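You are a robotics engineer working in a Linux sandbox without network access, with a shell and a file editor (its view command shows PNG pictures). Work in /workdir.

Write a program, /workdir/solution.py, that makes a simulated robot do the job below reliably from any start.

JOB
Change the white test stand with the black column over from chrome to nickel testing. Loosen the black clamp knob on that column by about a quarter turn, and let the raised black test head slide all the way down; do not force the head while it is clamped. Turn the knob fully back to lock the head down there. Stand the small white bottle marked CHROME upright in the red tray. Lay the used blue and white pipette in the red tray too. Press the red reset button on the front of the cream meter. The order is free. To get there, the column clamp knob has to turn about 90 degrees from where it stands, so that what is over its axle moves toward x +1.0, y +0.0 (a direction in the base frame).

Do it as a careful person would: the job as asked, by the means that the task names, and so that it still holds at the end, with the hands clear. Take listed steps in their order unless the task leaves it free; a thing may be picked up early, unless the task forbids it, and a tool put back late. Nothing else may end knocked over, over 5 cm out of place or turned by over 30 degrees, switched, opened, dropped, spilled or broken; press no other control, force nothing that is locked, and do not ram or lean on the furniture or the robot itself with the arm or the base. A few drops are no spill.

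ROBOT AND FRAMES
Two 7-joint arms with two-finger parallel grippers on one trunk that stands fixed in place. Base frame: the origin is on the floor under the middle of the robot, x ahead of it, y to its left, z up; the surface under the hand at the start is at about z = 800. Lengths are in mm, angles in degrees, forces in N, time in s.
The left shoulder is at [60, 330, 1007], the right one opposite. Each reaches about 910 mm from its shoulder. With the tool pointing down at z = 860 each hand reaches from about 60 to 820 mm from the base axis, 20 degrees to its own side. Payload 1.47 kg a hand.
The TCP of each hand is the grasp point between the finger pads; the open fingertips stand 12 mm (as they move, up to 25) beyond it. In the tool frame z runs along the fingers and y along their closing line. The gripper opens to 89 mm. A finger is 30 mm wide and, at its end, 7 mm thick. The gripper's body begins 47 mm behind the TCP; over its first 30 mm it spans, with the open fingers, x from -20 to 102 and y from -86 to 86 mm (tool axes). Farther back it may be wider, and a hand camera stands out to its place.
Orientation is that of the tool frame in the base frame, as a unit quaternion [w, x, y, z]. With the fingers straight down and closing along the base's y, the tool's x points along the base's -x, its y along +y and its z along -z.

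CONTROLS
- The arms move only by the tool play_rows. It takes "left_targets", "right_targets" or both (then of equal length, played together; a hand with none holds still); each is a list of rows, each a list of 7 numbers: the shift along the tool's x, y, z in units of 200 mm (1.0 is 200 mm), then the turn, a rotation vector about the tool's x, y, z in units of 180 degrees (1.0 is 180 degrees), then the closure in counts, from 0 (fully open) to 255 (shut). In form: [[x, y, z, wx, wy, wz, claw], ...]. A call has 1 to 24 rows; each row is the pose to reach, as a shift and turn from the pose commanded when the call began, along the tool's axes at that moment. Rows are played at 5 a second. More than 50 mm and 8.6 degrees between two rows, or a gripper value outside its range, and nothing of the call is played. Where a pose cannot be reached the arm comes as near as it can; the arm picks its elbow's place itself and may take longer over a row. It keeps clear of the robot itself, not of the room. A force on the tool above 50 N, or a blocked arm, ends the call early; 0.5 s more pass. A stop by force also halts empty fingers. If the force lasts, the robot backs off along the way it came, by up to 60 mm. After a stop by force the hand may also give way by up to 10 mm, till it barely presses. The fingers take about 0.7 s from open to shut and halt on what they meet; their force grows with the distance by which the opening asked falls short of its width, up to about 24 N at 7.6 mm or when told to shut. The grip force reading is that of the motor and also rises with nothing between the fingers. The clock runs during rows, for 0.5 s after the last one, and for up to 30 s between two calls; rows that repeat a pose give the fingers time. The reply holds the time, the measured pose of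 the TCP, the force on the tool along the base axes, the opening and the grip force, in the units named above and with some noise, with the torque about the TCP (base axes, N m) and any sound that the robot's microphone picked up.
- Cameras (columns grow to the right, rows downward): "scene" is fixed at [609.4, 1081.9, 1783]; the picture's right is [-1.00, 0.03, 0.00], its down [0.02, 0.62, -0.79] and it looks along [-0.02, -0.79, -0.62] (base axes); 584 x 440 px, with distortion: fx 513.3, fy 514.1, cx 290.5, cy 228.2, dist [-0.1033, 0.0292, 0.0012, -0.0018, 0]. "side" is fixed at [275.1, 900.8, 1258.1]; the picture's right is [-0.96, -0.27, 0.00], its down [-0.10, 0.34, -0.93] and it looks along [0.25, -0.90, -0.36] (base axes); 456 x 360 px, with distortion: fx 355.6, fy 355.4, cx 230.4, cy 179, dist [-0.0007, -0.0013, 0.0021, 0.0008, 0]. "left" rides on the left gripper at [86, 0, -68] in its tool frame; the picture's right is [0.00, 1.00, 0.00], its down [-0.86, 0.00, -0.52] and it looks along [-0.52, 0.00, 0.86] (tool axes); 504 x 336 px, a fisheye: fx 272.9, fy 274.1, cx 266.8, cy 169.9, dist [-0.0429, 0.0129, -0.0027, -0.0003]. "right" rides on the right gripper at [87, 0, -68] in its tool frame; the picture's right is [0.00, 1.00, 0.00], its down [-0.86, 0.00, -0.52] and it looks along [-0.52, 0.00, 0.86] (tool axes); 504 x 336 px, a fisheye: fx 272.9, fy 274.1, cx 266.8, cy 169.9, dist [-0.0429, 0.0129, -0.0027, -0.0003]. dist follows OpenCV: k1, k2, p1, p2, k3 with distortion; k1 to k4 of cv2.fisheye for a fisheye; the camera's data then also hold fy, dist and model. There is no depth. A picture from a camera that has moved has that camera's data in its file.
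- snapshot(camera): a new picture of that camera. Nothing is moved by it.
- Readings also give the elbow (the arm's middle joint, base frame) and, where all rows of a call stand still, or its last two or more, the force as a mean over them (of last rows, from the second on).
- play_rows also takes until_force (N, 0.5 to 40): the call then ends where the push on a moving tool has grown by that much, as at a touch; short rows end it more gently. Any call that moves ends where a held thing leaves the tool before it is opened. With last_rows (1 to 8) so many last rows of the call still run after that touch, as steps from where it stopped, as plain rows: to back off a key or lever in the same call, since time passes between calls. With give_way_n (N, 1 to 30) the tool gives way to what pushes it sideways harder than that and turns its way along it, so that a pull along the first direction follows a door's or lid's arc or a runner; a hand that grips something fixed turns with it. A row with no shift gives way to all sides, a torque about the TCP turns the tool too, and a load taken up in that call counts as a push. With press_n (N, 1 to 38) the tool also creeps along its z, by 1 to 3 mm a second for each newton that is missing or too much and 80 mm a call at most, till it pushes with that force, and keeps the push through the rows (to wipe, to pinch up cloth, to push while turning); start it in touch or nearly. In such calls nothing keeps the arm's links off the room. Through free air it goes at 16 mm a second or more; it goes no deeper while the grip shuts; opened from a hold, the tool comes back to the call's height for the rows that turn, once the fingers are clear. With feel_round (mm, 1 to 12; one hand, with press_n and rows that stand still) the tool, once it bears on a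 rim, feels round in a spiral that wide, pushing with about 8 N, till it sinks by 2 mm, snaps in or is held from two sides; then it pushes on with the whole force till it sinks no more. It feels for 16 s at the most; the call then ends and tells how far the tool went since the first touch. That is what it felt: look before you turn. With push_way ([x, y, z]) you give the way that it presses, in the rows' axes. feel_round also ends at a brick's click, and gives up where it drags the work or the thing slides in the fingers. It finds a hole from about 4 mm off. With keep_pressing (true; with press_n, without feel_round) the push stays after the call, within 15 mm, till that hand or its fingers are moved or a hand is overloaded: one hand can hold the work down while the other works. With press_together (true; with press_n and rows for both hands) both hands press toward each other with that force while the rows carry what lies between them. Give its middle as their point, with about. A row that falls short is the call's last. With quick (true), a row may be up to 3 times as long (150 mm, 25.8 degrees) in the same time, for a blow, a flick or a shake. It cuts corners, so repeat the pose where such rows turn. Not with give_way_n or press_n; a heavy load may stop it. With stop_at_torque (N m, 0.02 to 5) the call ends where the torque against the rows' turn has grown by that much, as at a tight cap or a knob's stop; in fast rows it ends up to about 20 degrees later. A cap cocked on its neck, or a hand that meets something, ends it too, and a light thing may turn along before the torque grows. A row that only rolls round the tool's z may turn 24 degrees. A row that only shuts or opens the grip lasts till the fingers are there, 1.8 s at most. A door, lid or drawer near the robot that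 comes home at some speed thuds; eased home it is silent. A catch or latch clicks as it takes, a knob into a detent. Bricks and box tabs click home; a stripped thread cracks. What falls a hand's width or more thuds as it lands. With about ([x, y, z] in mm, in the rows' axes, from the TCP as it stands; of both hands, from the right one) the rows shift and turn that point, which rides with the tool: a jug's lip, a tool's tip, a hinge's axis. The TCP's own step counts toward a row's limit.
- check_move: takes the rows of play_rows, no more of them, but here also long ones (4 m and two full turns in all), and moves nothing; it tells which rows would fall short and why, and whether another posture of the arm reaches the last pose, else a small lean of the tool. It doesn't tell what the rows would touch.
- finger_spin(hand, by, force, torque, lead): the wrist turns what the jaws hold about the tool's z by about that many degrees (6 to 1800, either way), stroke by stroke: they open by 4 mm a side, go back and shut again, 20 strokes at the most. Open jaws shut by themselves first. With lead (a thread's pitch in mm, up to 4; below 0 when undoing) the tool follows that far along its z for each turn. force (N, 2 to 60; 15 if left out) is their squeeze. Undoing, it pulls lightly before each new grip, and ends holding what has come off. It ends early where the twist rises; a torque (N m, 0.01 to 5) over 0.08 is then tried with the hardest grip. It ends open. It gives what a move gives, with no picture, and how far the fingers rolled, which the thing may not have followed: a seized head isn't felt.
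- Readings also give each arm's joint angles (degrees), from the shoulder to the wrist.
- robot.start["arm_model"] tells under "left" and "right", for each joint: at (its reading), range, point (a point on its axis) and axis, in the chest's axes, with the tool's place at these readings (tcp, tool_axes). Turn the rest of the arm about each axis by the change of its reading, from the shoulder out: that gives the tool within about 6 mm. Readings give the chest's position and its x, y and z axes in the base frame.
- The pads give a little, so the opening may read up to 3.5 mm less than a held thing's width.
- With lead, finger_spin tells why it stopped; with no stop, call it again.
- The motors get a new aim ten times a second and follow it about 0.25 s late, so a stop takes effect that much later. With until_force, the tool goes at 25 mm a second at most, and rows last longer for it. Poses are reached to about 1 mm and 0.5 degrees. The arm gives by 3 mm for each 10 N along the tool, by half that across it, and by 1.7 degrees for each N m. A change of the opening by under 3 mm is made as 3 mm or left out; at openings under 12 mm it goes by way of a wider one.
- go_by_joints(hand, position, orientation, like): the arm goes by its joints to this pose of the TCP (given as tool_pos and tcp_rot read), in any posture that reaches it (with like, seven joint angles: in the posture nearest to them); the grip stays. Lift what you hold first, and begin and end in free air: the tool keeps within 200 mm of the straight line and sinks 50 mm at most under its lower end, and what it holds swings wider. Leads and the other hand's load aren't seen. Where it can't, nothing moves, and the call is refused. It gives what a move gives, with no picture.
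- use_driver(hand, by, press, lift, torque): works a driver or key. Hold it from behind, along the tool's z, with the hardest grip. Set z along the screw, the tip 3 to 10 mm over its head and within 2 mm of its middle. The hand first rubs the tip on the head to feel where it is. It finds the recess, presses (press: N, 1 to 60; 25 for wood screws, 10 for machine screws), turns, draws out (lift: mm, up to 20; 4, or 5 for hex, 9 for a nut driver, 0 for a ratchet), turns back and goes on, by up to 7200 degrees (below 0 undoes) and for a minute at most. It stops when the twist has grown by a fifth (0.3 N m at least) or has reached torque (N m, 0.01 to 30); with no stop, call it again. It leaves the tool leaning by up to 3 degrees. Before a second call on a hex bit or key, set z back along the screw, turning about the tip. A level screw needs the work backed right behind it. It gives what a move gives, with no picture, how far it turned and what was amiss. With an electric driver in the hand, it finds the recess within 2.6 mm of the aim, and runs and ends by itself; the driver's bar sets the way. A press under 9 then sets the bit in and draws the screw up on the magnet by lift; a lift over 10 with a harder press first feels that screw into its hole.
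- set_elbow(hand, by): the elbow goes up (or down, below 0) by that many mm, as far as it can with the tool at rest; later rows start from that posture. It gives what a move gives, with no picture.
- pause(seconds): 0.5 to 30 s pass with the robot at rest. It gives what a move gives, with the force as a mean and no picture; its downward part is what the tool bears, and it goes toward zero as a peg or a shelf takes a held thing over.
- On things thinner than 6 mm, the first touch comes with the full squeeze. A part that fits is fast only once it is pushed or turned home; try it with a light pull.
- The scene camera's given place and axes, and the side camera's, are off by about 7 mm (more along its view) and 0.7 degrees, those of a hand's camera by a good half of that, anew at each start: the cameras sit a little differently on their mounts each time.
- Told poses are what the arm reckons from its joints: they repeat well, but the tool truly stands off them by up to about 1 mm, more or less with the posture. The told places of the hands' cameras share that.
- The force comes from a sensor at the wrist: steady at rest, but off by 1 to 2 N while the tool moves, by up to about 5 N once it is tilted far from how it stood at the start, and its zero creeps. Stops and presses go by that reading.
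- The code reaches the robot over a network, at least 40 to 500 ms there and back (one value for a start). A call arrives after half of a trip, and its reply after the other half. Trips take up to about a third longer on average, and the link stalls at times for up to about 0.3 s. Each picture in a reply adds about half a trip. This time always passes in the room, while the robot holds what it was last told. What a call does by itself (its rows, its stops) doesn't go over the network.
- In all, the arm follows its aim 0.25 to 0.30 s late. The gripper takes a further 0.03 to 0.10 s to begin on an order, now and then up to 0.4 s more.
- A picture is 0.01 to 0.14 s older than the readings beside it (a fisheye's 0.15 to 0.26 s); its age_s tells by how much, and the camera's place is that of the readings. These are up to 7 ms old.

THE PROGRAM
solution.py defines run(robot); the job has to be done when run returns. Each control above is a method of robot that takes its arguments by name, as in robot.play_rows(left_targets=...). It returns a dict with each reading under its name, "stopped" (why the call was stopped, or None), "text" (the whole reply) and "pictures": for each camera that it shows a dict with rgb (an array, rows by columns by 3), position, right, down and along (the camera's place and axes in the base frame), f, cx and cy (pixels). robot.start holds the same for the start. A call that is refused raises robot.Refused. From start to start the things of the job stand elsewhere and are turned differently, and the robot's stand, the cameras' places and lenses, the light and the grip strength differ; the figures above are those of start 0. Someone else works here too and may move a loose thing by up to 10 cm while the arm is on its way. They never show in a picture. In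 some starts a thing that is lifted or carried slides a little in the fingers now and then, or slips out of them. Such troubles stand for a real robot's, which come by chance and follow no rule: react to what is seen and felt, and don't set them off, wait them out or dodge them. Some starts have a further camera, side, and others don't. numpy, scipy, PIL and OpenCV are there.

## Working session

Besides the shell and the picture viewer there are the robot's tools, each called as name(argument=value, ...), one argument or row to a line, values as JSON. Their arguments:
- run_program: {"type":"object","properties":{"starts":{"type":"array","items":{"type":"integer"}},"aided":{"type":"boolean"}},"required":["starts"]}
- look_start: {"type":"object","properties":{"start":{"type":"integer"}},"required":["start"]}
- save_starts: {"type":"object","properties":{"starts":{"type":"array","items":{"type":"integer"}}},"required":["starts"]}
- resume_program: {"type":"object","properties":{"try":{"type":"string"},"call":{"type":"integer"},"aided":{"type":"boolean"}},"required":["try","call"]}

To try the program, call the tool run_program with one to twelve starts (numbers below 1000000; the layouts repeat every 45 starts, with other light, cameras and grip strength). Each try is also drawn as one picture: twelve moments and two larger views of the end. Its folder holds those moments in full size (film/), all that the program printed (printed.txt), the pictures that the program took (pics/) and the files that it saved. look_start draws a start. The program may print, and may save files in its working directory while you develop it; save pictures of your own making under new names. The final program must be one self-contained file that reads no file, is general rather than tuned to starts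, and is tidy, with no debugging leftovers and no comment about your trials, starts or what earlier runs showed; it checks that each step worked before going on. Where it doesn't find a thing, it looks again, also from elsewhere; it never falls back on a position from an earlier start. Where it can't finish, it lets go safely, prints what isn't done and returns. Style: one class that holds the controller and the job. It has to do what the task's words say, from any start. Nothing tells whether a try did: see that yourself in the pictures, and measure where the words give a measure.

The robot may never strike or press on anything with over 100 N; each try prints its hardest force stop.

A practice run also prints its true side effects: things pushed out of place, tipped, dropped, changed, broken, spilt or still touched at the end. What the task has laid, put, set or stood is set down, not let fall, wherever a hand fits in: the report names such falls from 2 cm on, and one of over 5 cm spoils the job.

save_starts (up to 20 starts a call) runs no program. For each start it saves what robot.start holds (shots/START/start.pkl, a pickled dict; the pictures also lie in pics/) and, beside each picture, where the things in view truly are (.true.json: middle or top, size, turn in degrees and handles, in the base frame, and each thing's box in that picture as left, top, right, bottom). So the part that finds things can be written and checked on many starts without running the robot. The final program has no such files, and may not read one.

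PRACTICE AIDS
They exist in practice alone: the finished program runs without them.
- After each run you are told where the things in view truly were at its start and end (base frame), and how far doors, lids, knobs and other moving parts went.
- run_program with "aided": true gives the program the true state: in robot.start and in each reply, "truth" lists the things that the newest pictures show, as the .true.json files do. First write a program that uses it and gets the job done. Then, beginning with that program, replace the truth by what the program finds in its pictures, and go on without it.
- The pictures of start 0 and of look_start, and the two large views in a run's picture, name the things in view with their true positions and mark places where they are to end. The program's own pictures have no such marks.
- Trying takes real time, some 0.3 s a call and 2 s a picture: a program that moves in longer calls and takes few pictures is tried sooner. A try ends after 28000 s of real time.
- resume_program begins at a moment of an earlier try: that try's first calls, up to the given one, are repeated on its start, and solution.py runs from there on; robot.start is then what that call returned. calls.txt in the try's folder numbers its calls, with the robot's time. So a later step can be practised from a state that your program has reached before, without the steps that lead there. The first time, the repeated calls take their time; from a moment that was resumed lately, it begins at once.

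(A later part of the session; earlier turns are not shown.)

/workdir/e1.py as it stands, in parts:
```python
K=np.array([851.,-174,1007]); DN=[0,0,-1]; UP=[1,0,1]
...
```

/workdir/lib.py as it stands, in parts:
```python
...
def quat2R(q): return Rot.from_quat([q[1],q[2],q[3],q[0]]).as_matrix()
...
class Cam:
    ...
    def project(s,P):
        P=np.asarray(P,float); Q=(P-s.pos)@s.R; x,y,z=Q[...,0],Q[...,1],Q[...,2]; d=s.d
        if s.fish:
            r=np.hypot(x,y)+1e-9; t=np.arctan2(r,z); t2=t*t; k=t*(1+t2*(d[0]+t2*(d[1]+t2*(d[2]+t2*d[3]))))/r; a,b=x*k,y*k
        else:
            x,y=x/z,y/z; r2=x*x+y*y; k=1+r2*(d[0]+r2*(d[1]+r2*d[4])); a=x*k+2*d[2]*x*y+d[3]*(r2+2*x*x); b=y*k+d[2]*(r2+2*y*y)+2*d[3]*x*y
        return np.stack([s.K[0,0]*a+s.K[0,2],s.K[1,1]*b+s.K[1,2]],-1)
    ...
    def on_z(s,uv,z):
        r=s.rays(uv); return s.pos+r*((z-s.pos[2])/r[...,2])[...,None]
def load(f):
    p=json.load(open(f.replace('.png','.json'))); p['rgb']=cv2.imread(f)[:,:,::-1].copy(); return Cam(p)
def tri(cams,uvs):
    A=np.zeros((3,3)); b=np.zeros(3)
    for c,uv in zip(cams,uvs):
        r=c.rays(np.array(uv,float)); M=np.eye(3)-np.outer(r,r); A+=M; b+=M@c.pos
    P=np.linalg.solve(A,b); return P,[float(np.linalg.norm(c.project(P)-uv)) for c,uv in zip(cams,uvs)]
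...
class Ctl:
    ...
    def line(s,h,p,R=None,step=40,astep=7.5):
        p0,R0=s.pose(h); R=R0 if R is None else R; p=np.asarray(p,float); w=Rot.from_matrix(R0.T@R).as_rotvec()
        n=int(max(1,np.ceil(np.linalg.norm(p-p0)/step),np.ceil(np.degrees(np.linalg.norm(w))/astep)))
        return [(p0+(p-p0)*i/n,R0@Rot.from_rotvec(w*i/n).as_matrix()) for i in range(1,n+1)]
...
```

View /workdir/v/a.png

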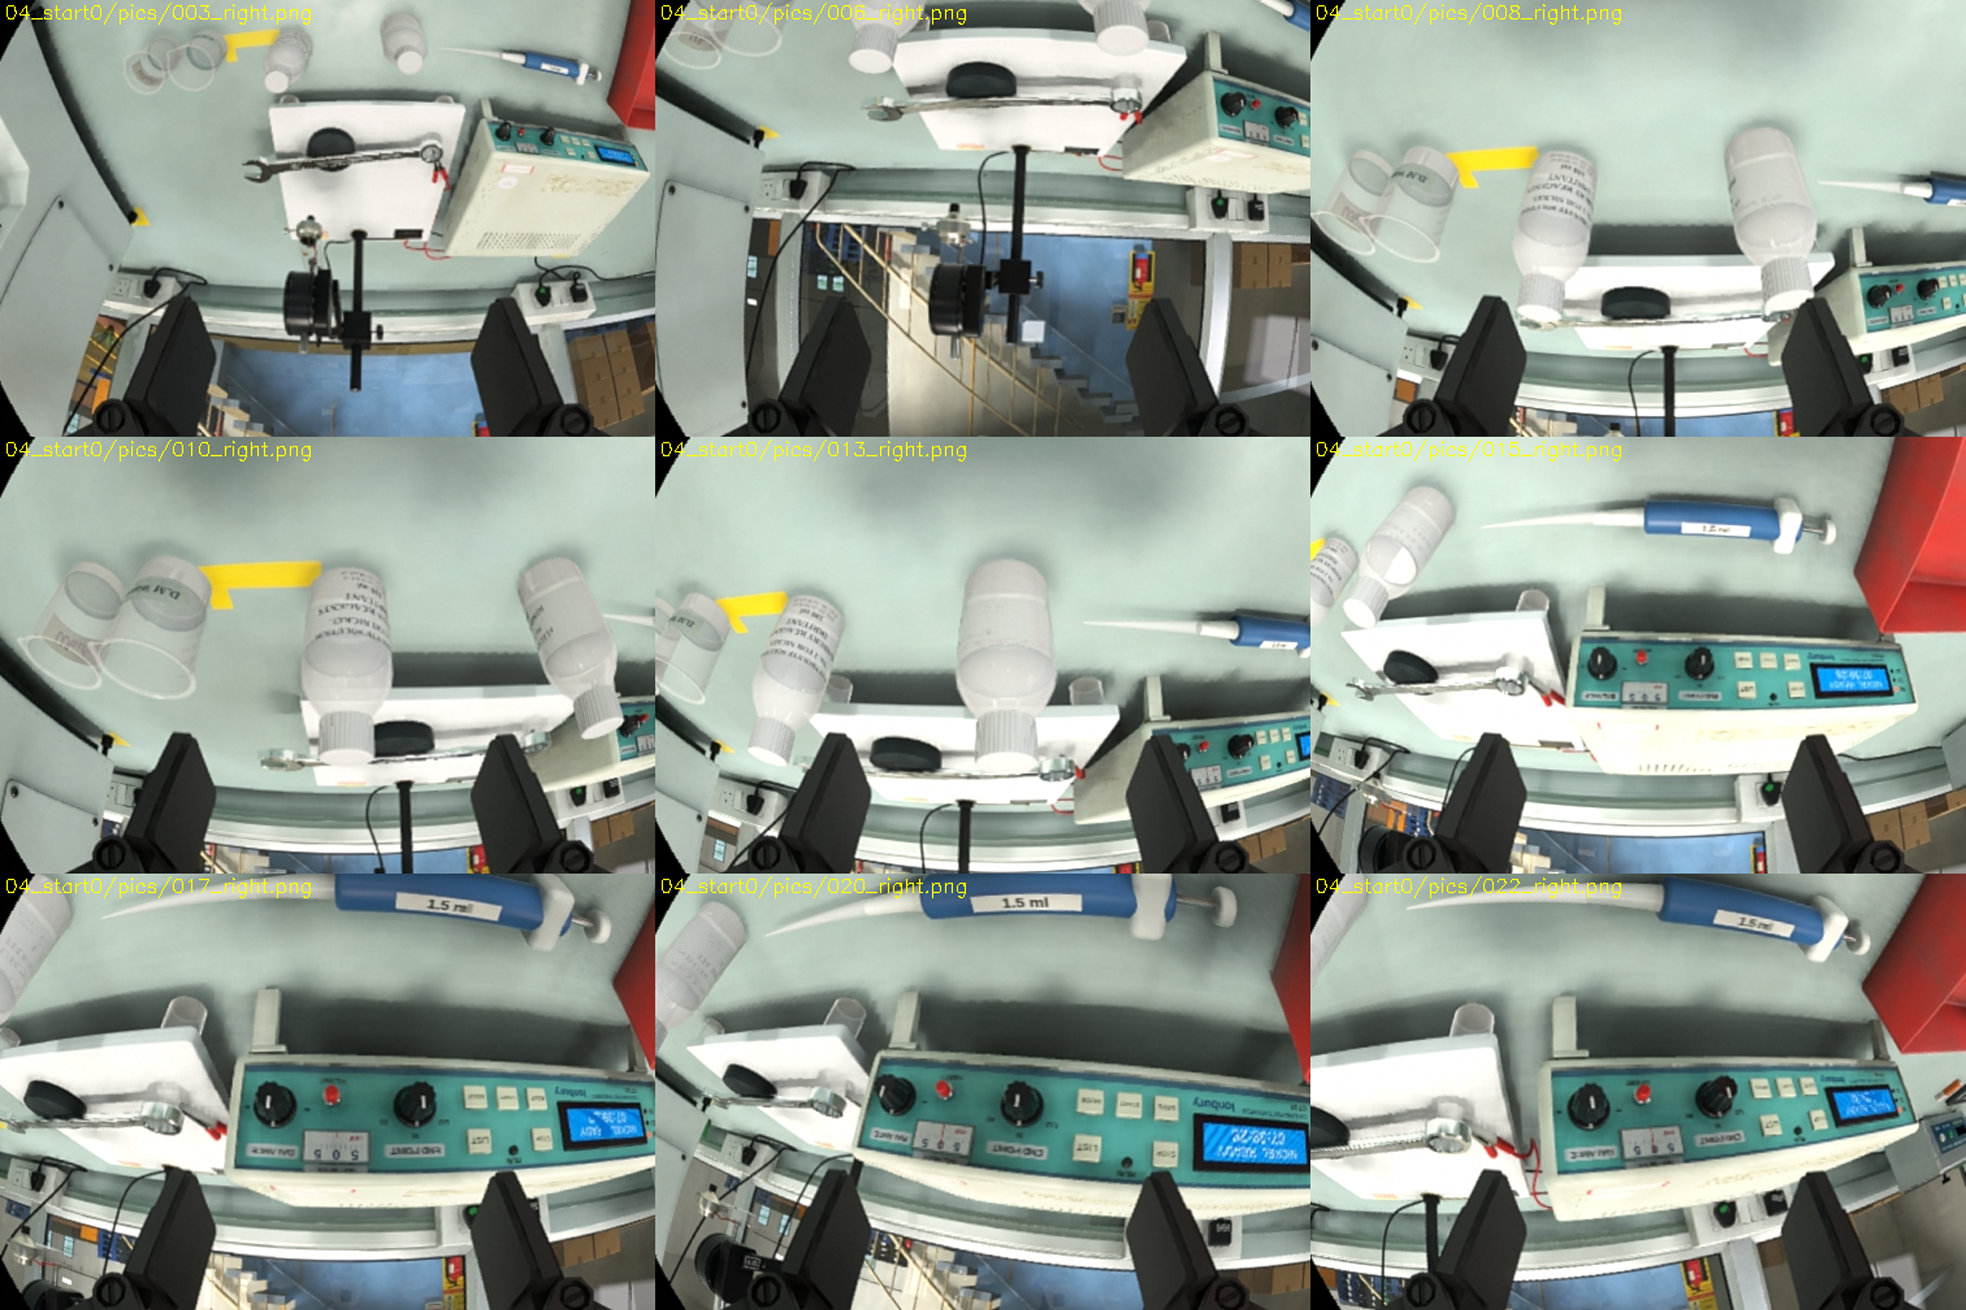

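View /workdir/v/b.png

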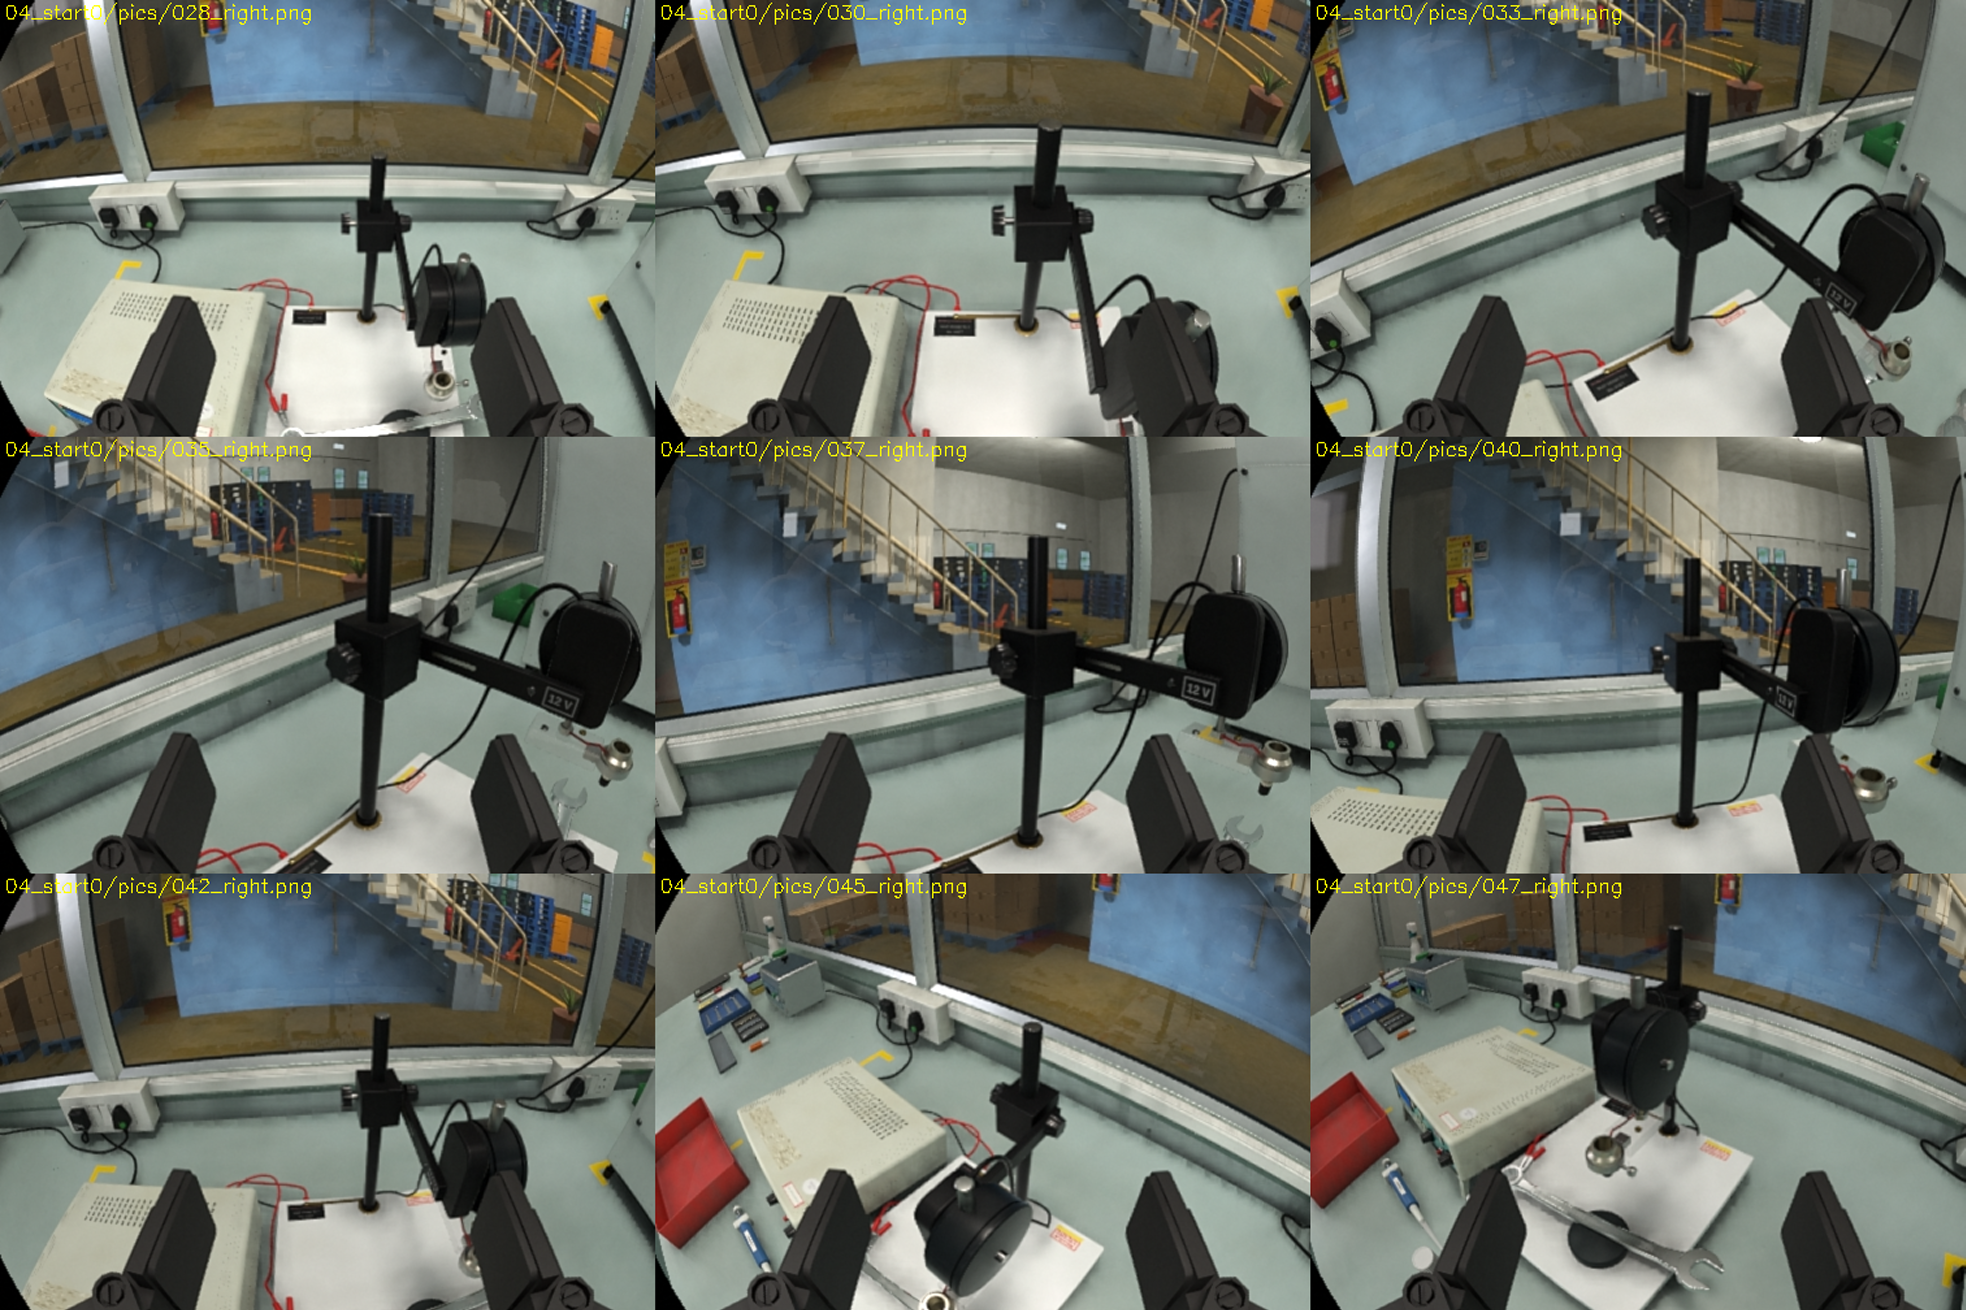

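```bash
cd /workdir; cat > zoom.py <<'E'
import sys,cv2,numpy as np
def zoom(f,x0,y0,w,h,k,gamma=1.0,grid=10):
    im=cv2.imread(f)[y0:y0+h,x0:x0+w]
    im=(255*(im/255.)**gamma).astype(np.uint8)
    im=cv2.resize(im,None,fx=k,fy=k,interpolation=cv2.INTER_CUBIC)
    if grid:
        for x in range((x0+grid-1)//grid*grid,x0+w,grid):
            X=int((x-x0+0.5)*k); cv2.line(im,(X,0),(X,8),(0,255,255),1); cv2.putText(im,str(x),(X-12,20),0,0.35,(0,255,255),1)
            for y in range((y0+grid-1)//grid*grid,y0+h,grid): cv2.circle(im,(X,int((y-y0+0.5)*k)),1,(0,255,255),-1)
        for y in range((y0+grid-1)//grid*grid,y0+h,grid):
            Y=int((y-y0+0.5)*k); cv2.putText(im,str(y),(0,Y+4),0,0.35,(0,255,255),1)
    return im
def tile(ims,cols):
    h=max(i.shape[0] for i in ims); w=max(i.shape[1] for i in ims); rows=(len(ims)+cols-1)//cols
    M=np.zeros((rows*h,cols*w,3),np.uint8)
    for k,i in enumerate(ims): M[k//cols*h:k//cols*h+i.shape[0],k%cols*w:k%cols*w+i.shape[1]]=i if i.ndim==3 else i[...,None]
    return M
E
python3 - <<'E'
from zoom import *
P='runs/004_start0/pics/'
ims=[zoom(P+f'{n:03d}_right.png',245,125,100,85,7,0.5) for n in (30,33,35,37)]
cv2.imwrite('v/a.png',tile(ims,2))
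E
```

```text
(no output)
```

View /workdir/v/a.png

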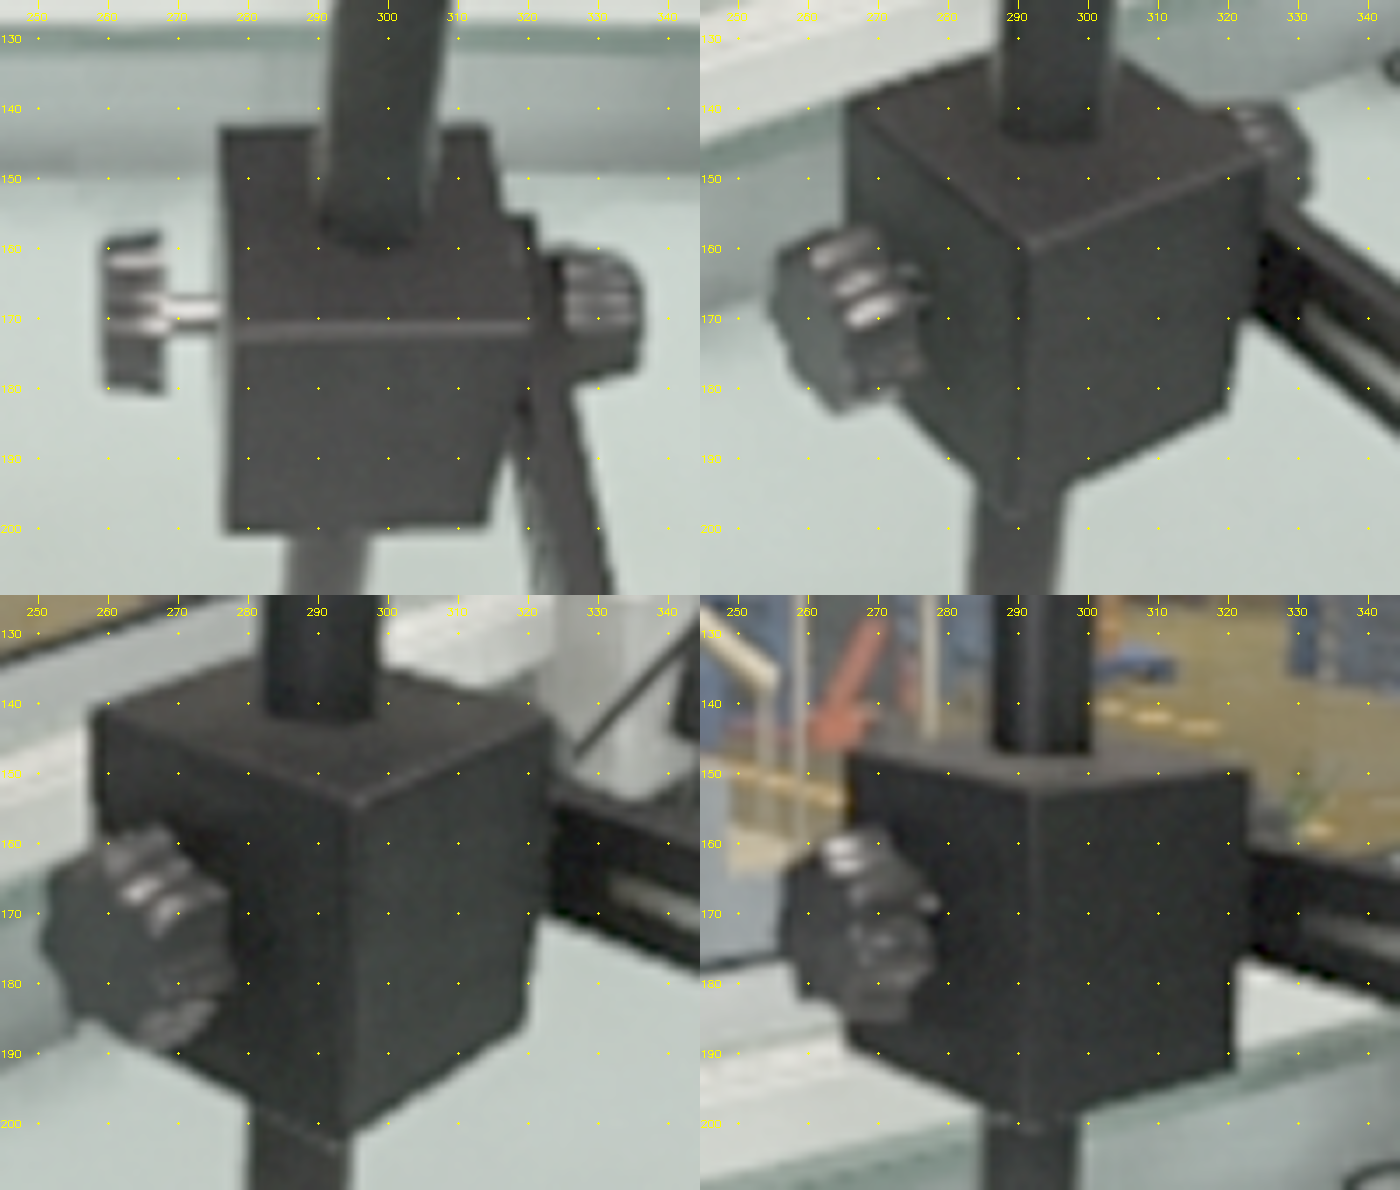

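```bash
cd /workdir; python3 - <<'E'
from lib import *
from zoom import *
P='runs/004_start0/pics/'
C={n:load(P+f'{n:03d}_right.png') for n in (3,6,8,10,13,15,17,20,22,28,30,33,35,37,40,42,45,47)}
def T(name,**k):
    print(name,*tri([C[int(a[1:])] for a in k],list(k.values())))
T('top front left',c30=(277.5,172.8),c33=(291.8,159.3),c35=(295.3,154.3),c37=(292.5,153))
T('top front right',c30=(320.5,171),c33=(325,147),c35=(323.5,142),c37=(323,150))
T('top back left',c30=(276,142.7),c33=(265,139),c35=(257,141),c37=(265,146.8))
T('bot front left',c30=(276.5,200.7),c33=(290,198.5),c35=(293,203.5),c37=(291.5,201))
T('bot front right',c30=(314.5,199.5),c33=(320,183),c35=(319.5,185.5),c37=(321.3,192))
T('knob face',c30=(259,169.5),c33=(261.5,171.5),c35=(260,175),c37=(262,172))
for n in (30,33,35,37): print(C[n].project([851,-173,1007]))
ims=[zoom(P+'035_right.png',250,40,254,260,3,0.6,20),zoom(P+'037_right.png',250,40,254,260,3,0.6,20),zoom(P+'028_right.png',150,100,254,236,3,0.6,20),zoom(P+'006_right.png',170,20,220,260,3,0.6,20)]
cv2.imwrite('v/a.png',tile(ims,2))
E
```

```text
top front left [ 831.2 -185.  1026.1] [0.868809960809512, 1.0862074699119832, 0.598253251373272, 0.6435501325637303]
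top front right [ 832.3 -223.3 1025.3] [0.095756321619051, 0.22275007997004323, 0.6201691753037593, 0.4605270301349398]
top back left [ 870.8 -184.9 1026.1] [0.679497143452869, 0.1320316974471388, 0.7380327107290228, 0.1279105752315651]
bot front left [ 831.4 -185.4  984. ] [0.46549027909845403, 0.7867970484361916, 0.39701087316584915, 0.4367161931312131]
bot front right [ 831.8 -223.1  984.7] [0.35731252632501737, 0.15782996599934723, 0.3595492469225253, 0.0656717441588046]
knob face [ 851.5 -168.5 1008.2] [0.3775128080222047, 0.6776577848133243, 0.3582633610865954, 0.5932145484008742]
[264.  170.5]
[265.7 171.7]
[264.7 175.1]
[266.8 172.2]
```

View /workdir/v/a.png

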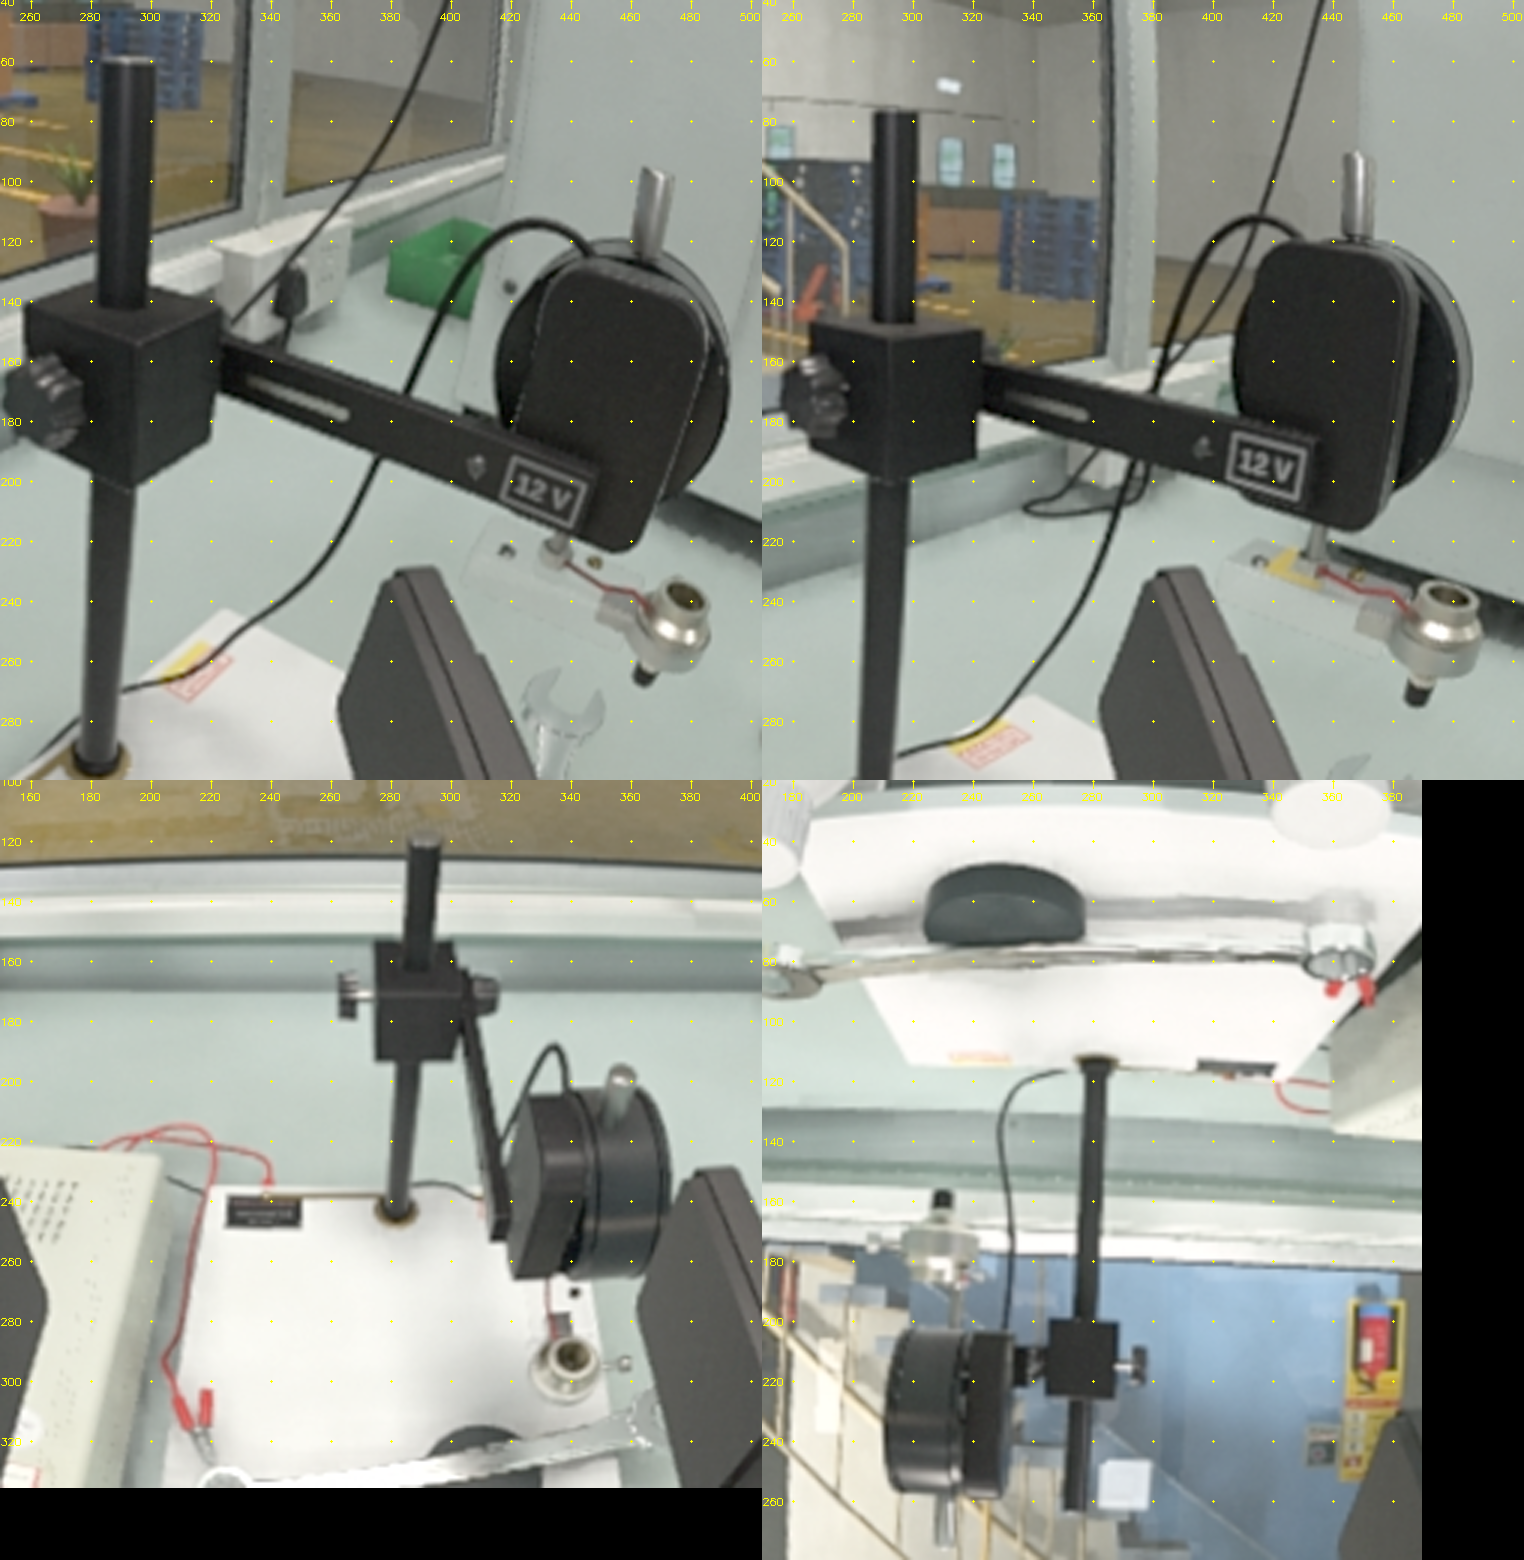

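```bash
cd /workdir; python3 - <<'E'
from lib import *
from zoom import *
P='runs/004_start0/pics/'
C={n:load(P+f'{n:03d}_right.png') for n in (3,6,8,10,13,15,17,20,22,28,30,33,35,37,40,42,45,47)}
def T(name,**k):
    print(name,*tri([C[int(a[1:])] for a in k],list(k.values())))
T('col top',c35=(292.5,59.5),c37=(294,76.5),c28=(291,120),c6=(274.5,263))
T('col foot',c35=(282,294),c28=(281.5,243),c6=(281,113))
T('pin top',c35=(469,97),c37=(448.5,91),c28=(357,198),c6=(231,275))
T('arm end low',c35=(443,220),c37=(432,211),c28=(314,253))
T('cell tip',c35=(464,266),c37=(468,273),c6=(230,157))
T('cell top',c35=(477,238),c37=(479,239),c28=(341,292))
ims=[zoom(P+'017_right.png',160,70,344,200,3,0.9,20),zoom(P+'022_right.png',160,70,344,200,3,0.9,20),zoom(P+'015_right.png',160,90,344,200,3,0.9,20),zoom(P+'003_right.png',160,40,344,200,3,0.9,20)]
cv2.imwrite('v/a.png',tile(ims,2))
E
```

```text
col top [ 851.  -204.1 1091.9] [1.0959887578456924, 0.7652023014914445, 1.5000365270209914, 1.1329304201827728]
col foot [ 852.  -203.7  836.4] [1.697430400552006, 0.6004499263227248, 1.6863176020487265]
pin top [ 724.2 -254.6 1084.5] [0.5893941449293164, 0.8521666518055198, 1.4061380615544048, 1.6854412576664628]
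arm end low [ 720.8 -224.6  998.1] [1.8056063637718875, 1.845367990323632, 2.4396143290790744]
cell tip [ 681.2 -254.2  947. ] [1.7442324303245924, 2.671249335468389, 3.505030762802515]
cell top [ 682.  -254.8  976.2] [0.4986814201991396, 1.311936279988293, 0.667326846430634]
```

View /workdir/v/a.png

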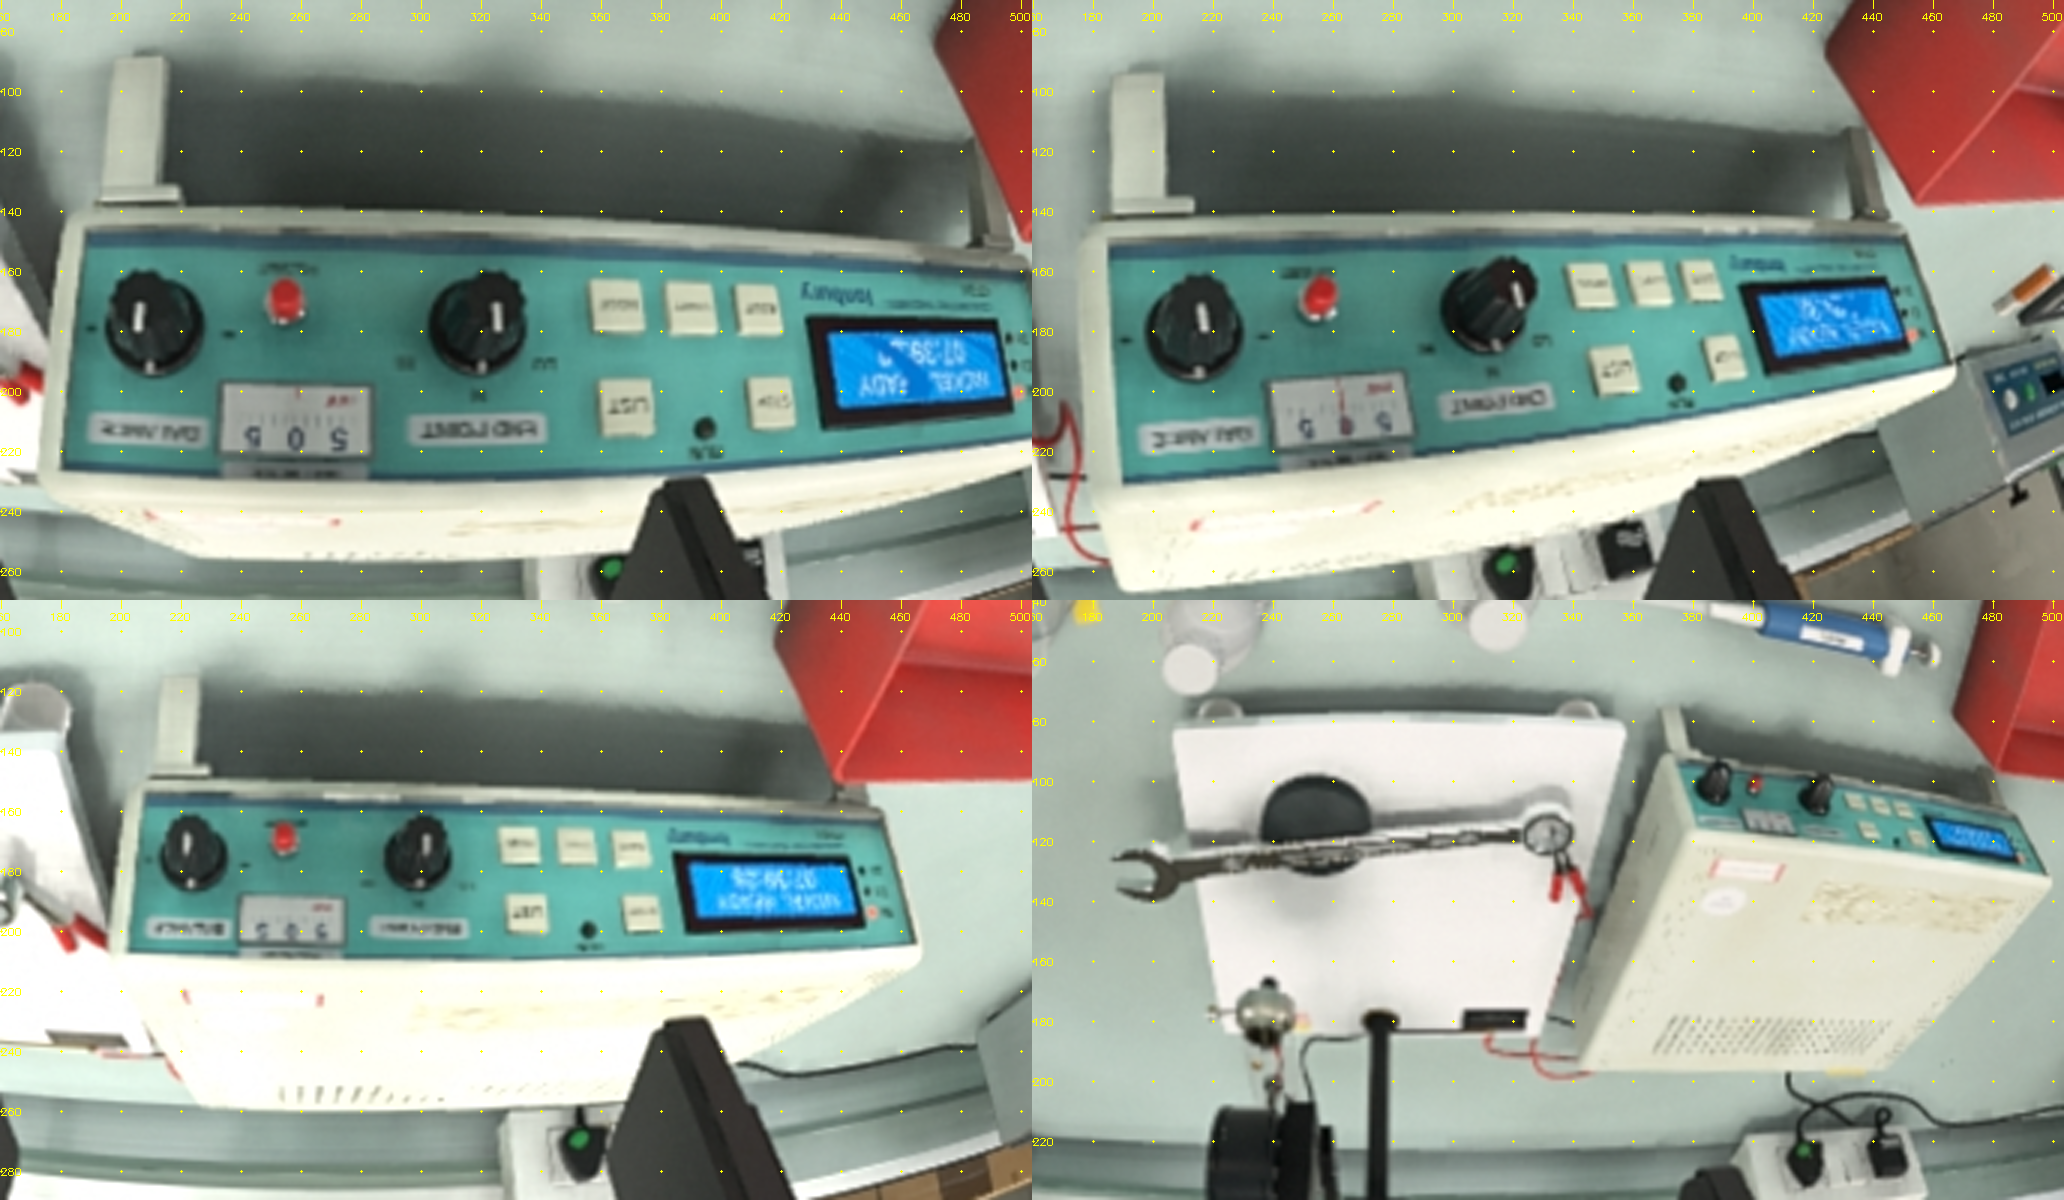

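```bash
cd /workdir; python3 - <<'E'
from lib import *
from zoom import *
P='runs/004_start0/pics/'
C={n:load(P+f'{n:03d}_right.png') for n in (3,6,8,10,13,15,17,20,22,28,30,33,35,37,40,42,45,47)}
def T(name,**k):
    print(name,*tri([C[int(a[1:])] for a in k],list(k.values())))
T('button',c17=(254.7,168.5),c22=(255.5,167.5),c15=(254.3,168.5),c3=(400.5,100.5))
T('bal knob',c17=(205.7,172),c22=(216,173),c15=(221,169))
T('end knob',c17=(325.3,172),c22=(321,165),c15=(302,169))
T('panel top right',c17=(180,226),c22=(190,231),c15=(202,207),c3=(381,115))
T('panel bot right',c17=(188,146),c22=(185,149),c15=(208,154))
T('panel top left',c22=(463,189),c15=(464.5,204),c3=(497,132))
T('panel bot left',c22=(450,147),c15=(453,163))
T('lcd a',c17=(436,180),c22=(403,168),c15=(389,178))
T('lcd b',c17=(494,200),c22=(451,181),c15=(442,194))
T('meter back right',c17=(226,254),c22=(191,265),c15=(228,258),c3=(341.5,196),c28=(204,225))
T('plate front right',c3=(206.5,82),c6=(182,50))
T('plate back left',c3=(329,185),c28=(219,236),c6=(342,119))
print('plate', C[3].on_z([[206.5,82],[357.5,81.5],[329,185],[223,184]],836))
print('meter back left',C[3].on_z([[446,196]],869))
print('tray',C[15].on_z([[439,150]],858),C[17].on_z([[471,87]],800))
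E
```

```text
button [622.2  -9.2 864.2] [0.2637005861959394, 2.0086737317439063, 0.5934293093673496, 1.0055642271756455]
bal knob [612.3 -36.3 871.6] [0.7520171129341471, 0.07850747451573542, 0.45882062315053346]
end knob [615.   30.9 869.6] [1.333803873999648, 0.7122544666484127, 0.3927516032183073]
panel top right [628.  -52.7 899.1] [0.5848707766590971, 2.1526302523545597, 0.44134543769543605, 0.5936407647217283]
panel bot right [624.6 -53.5 845.7] [0.9623910741462484, 1.0014703156358702, 0.357411497767207]
panel top left [645.2 219.9 893.2] [0.7000096709770977, 1.0166387073670944, 0.23686963610695397]
panel bot left [633.4 214.7 846.2] [0.8475150192129234, 0.824429389582682]
lcd a [629.3 117.7 868.8] [0.9238480148931202, 0.5650226535813309, 0.6002237576070242]
lcd b [627.7 175.6 888.6] [1.0388084203556955, 0.687463275976762, 1.365914652918664]
meter back right [869.1 -62.8 869.3] [1.4148543463186116, 1.448109608767868, 0.5611757590637321, 1.1378699325345905, 1.1085908451695707]
plate front right [ 597.4 -298.8  868.4] [3.7367474763425634, 5.862194391357174]
plate back left [869.  -89.6 837.8] [1.0232560250831397, 2.4640441475863444, 2.4659725822799436]
plate [[ 614.4 -313.9  836. ]
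 [ 612.   -76.6  836. ]
 [ 875.   -88.4  836. ]
 [ 873.8 -324.1  836. ]]
meter back left [[882.2 221.  869. ]]
tray [[599.  166.2 858. ]] [[596.7 167.9 800. ]]
```

```bash
cd /workdir; python3 - <<'E'
from lib import *
from zoom import *
ims=[]
for s in range(12):
    st=pickle.load(open(f'shots/{s}/start.pkl','rb'))
    for h in ('right','left'):
        c=Cam(st['pictures'][h]); p=np.array(st[h+'_tool_pos']); R=quat2R(st[h+'_tcp_rot'])
        print(s,h,R.T@(c.pos-p),np.degrees(Rot.from_matrix(CAM_R.T@R.T@c.R).as_rotvec()),c.K[0,0],c.K[0,2],c.K[1,2],c.d*100)
    ims.append(zoom(f'shots/{s}/pics/000_right.png',60,215,400,121,1.6,0.6,20))
cv2.imwrite('v/a.png',tile(ims,3))
E
```

```text
0 right [ 85.7  -0.7 -69. ] [-0.1 -0.1  0. ] 272.9 266.8 169.9 [-4.3  1.3 -0.3 -0. ]
0 left [ 84.4   1.6 -69. ] [ 0.  -0.1 -0.1] 272.9 266.8 169.9 [-4.3  1.3 -0.3 -0. ]
1 right [ 86.1  -0.9 -69.1] [-0. -0. -0.] 272.9 266.8 169.9 [-4.3  1.3 -0.3 -0. ]
1 left [ 84.1   0.8 -69.3] [-0.   0.  -0.1] 272.9 266.8 169.9 [-4.3  1.3 -0.3 -0. ]
2 right [ 87.1  -0.3 -68.6] [ 0.1 -0.   0. ] 272.9 266.8 169.9 [-4.3  1.3 -0.3 -0. ]
2 left [ 85.6  -1.9 -68.9] [0.1 0.1 0.1] 272.9 266.8 169.9 [-4.3  1.3 -0.3 -0. ]
3 right [ 86.8   0.9 -68.9] [-0.  -0.1 -0. ] 272.9 266.8 169.9 [-4.3  1.3 -0.3 -0. ]
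3 left [ 89.   -0.2 -69.3] [-0.  0.  0.] 272.9 266.8 169.9 [-4.3  1.3 -0.3 -0. ]
4 right [ 85.9   0.2 -68.8] [ 0.  -0.1 -0. ] 272.9 266.8 169.9 [-4.3  1.3 -0.3 -0. ]
4 left [ 86.7   2.6 -69.2] [ 0.  -0.2  0. ] 272.9 266.8 169.9 [-4.3  1.3 -0.3 -0. ]
5 right [ 86.3  -0.4 -68.6] [-0. -0.  0.] 272.9 266.8 169.9 [-4.3  1.3 -0.3 -0. ]
5 left [ 83.3   0.9 -66.2] [0.  0.1 0. ] 272.9 266.8 169.9 [-4.3  1.3 -0.3 -0. ]
6 right [ 87.2   0.  -68.6] [ 0.1 -0.  -0.1] 272.9 266.8 169.9 [-4.3  1.3 -0.3 -0. ]
6 left [ 87.3  -1.8 -69. ] [ 0. -0. -0.] 272.9 266.8 169.9 [-4.3  1.3 -0.3 -0. ]
7 right [ 86.6  -0.9 -68.8] [-0.  -0.   0.1] 272.9 266.8 169.9 [-4.3  1.3 -0.3 -0. ]
7 left [ 84.5  -0.6 -69.2] [-0.1 -0.   0. ] 272.9 266.8 169.9 [-4.3  1.3 -0.3 -0. ]
8 right [ 87.3   0.  -68.5] [-0.1 -0.1 -0.1] 272.9 266.8 169.9 [-4.3  1.3 -0.3 -0. ]
8 left [ 87.4  -1.5 -68.8] [-0.1 -0.1  0. ] 272.9 266.8 169.9 [-4.3  1.3 -0.3 -0. ]
9 right [ 86.9  -0.6 -68.6] [-0.1 -0.  -0.1] 272.9 266.8 169.9 [-4.3  1.3 -0.3 -0. ]
9 left [ 84.4  -0.6 -68.9] [-0. -0. -0.] 272.9 266.8 169.9 [-4.3  1.3 -0.3 -0. ]
10 right [ 87.5   0.1 -69. ] [ 0.  -0.1  0. ] 272.9 266.8 169.9 [-4.3  1.3 -0.3 -0. ]
10 left [ 86.8  -2.5 -69.5] [ 0.  -0.1  0. ] 272.9 266.8 169.9 [-4.3  1.3 -0.3 -0. ]
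11 right [ 86.3  -0.6 -68.6] [-0.  0.  0.] 272.9 266.8 169.9 [-4.3  1.3 -0.3 -0. ]
11 left [ 84.9  -0.1 -68.8] [-0.1 -0.1  0. ] 272.9 266.8 169.9 [-4.3  1.3 -0.3 -0. ]
```

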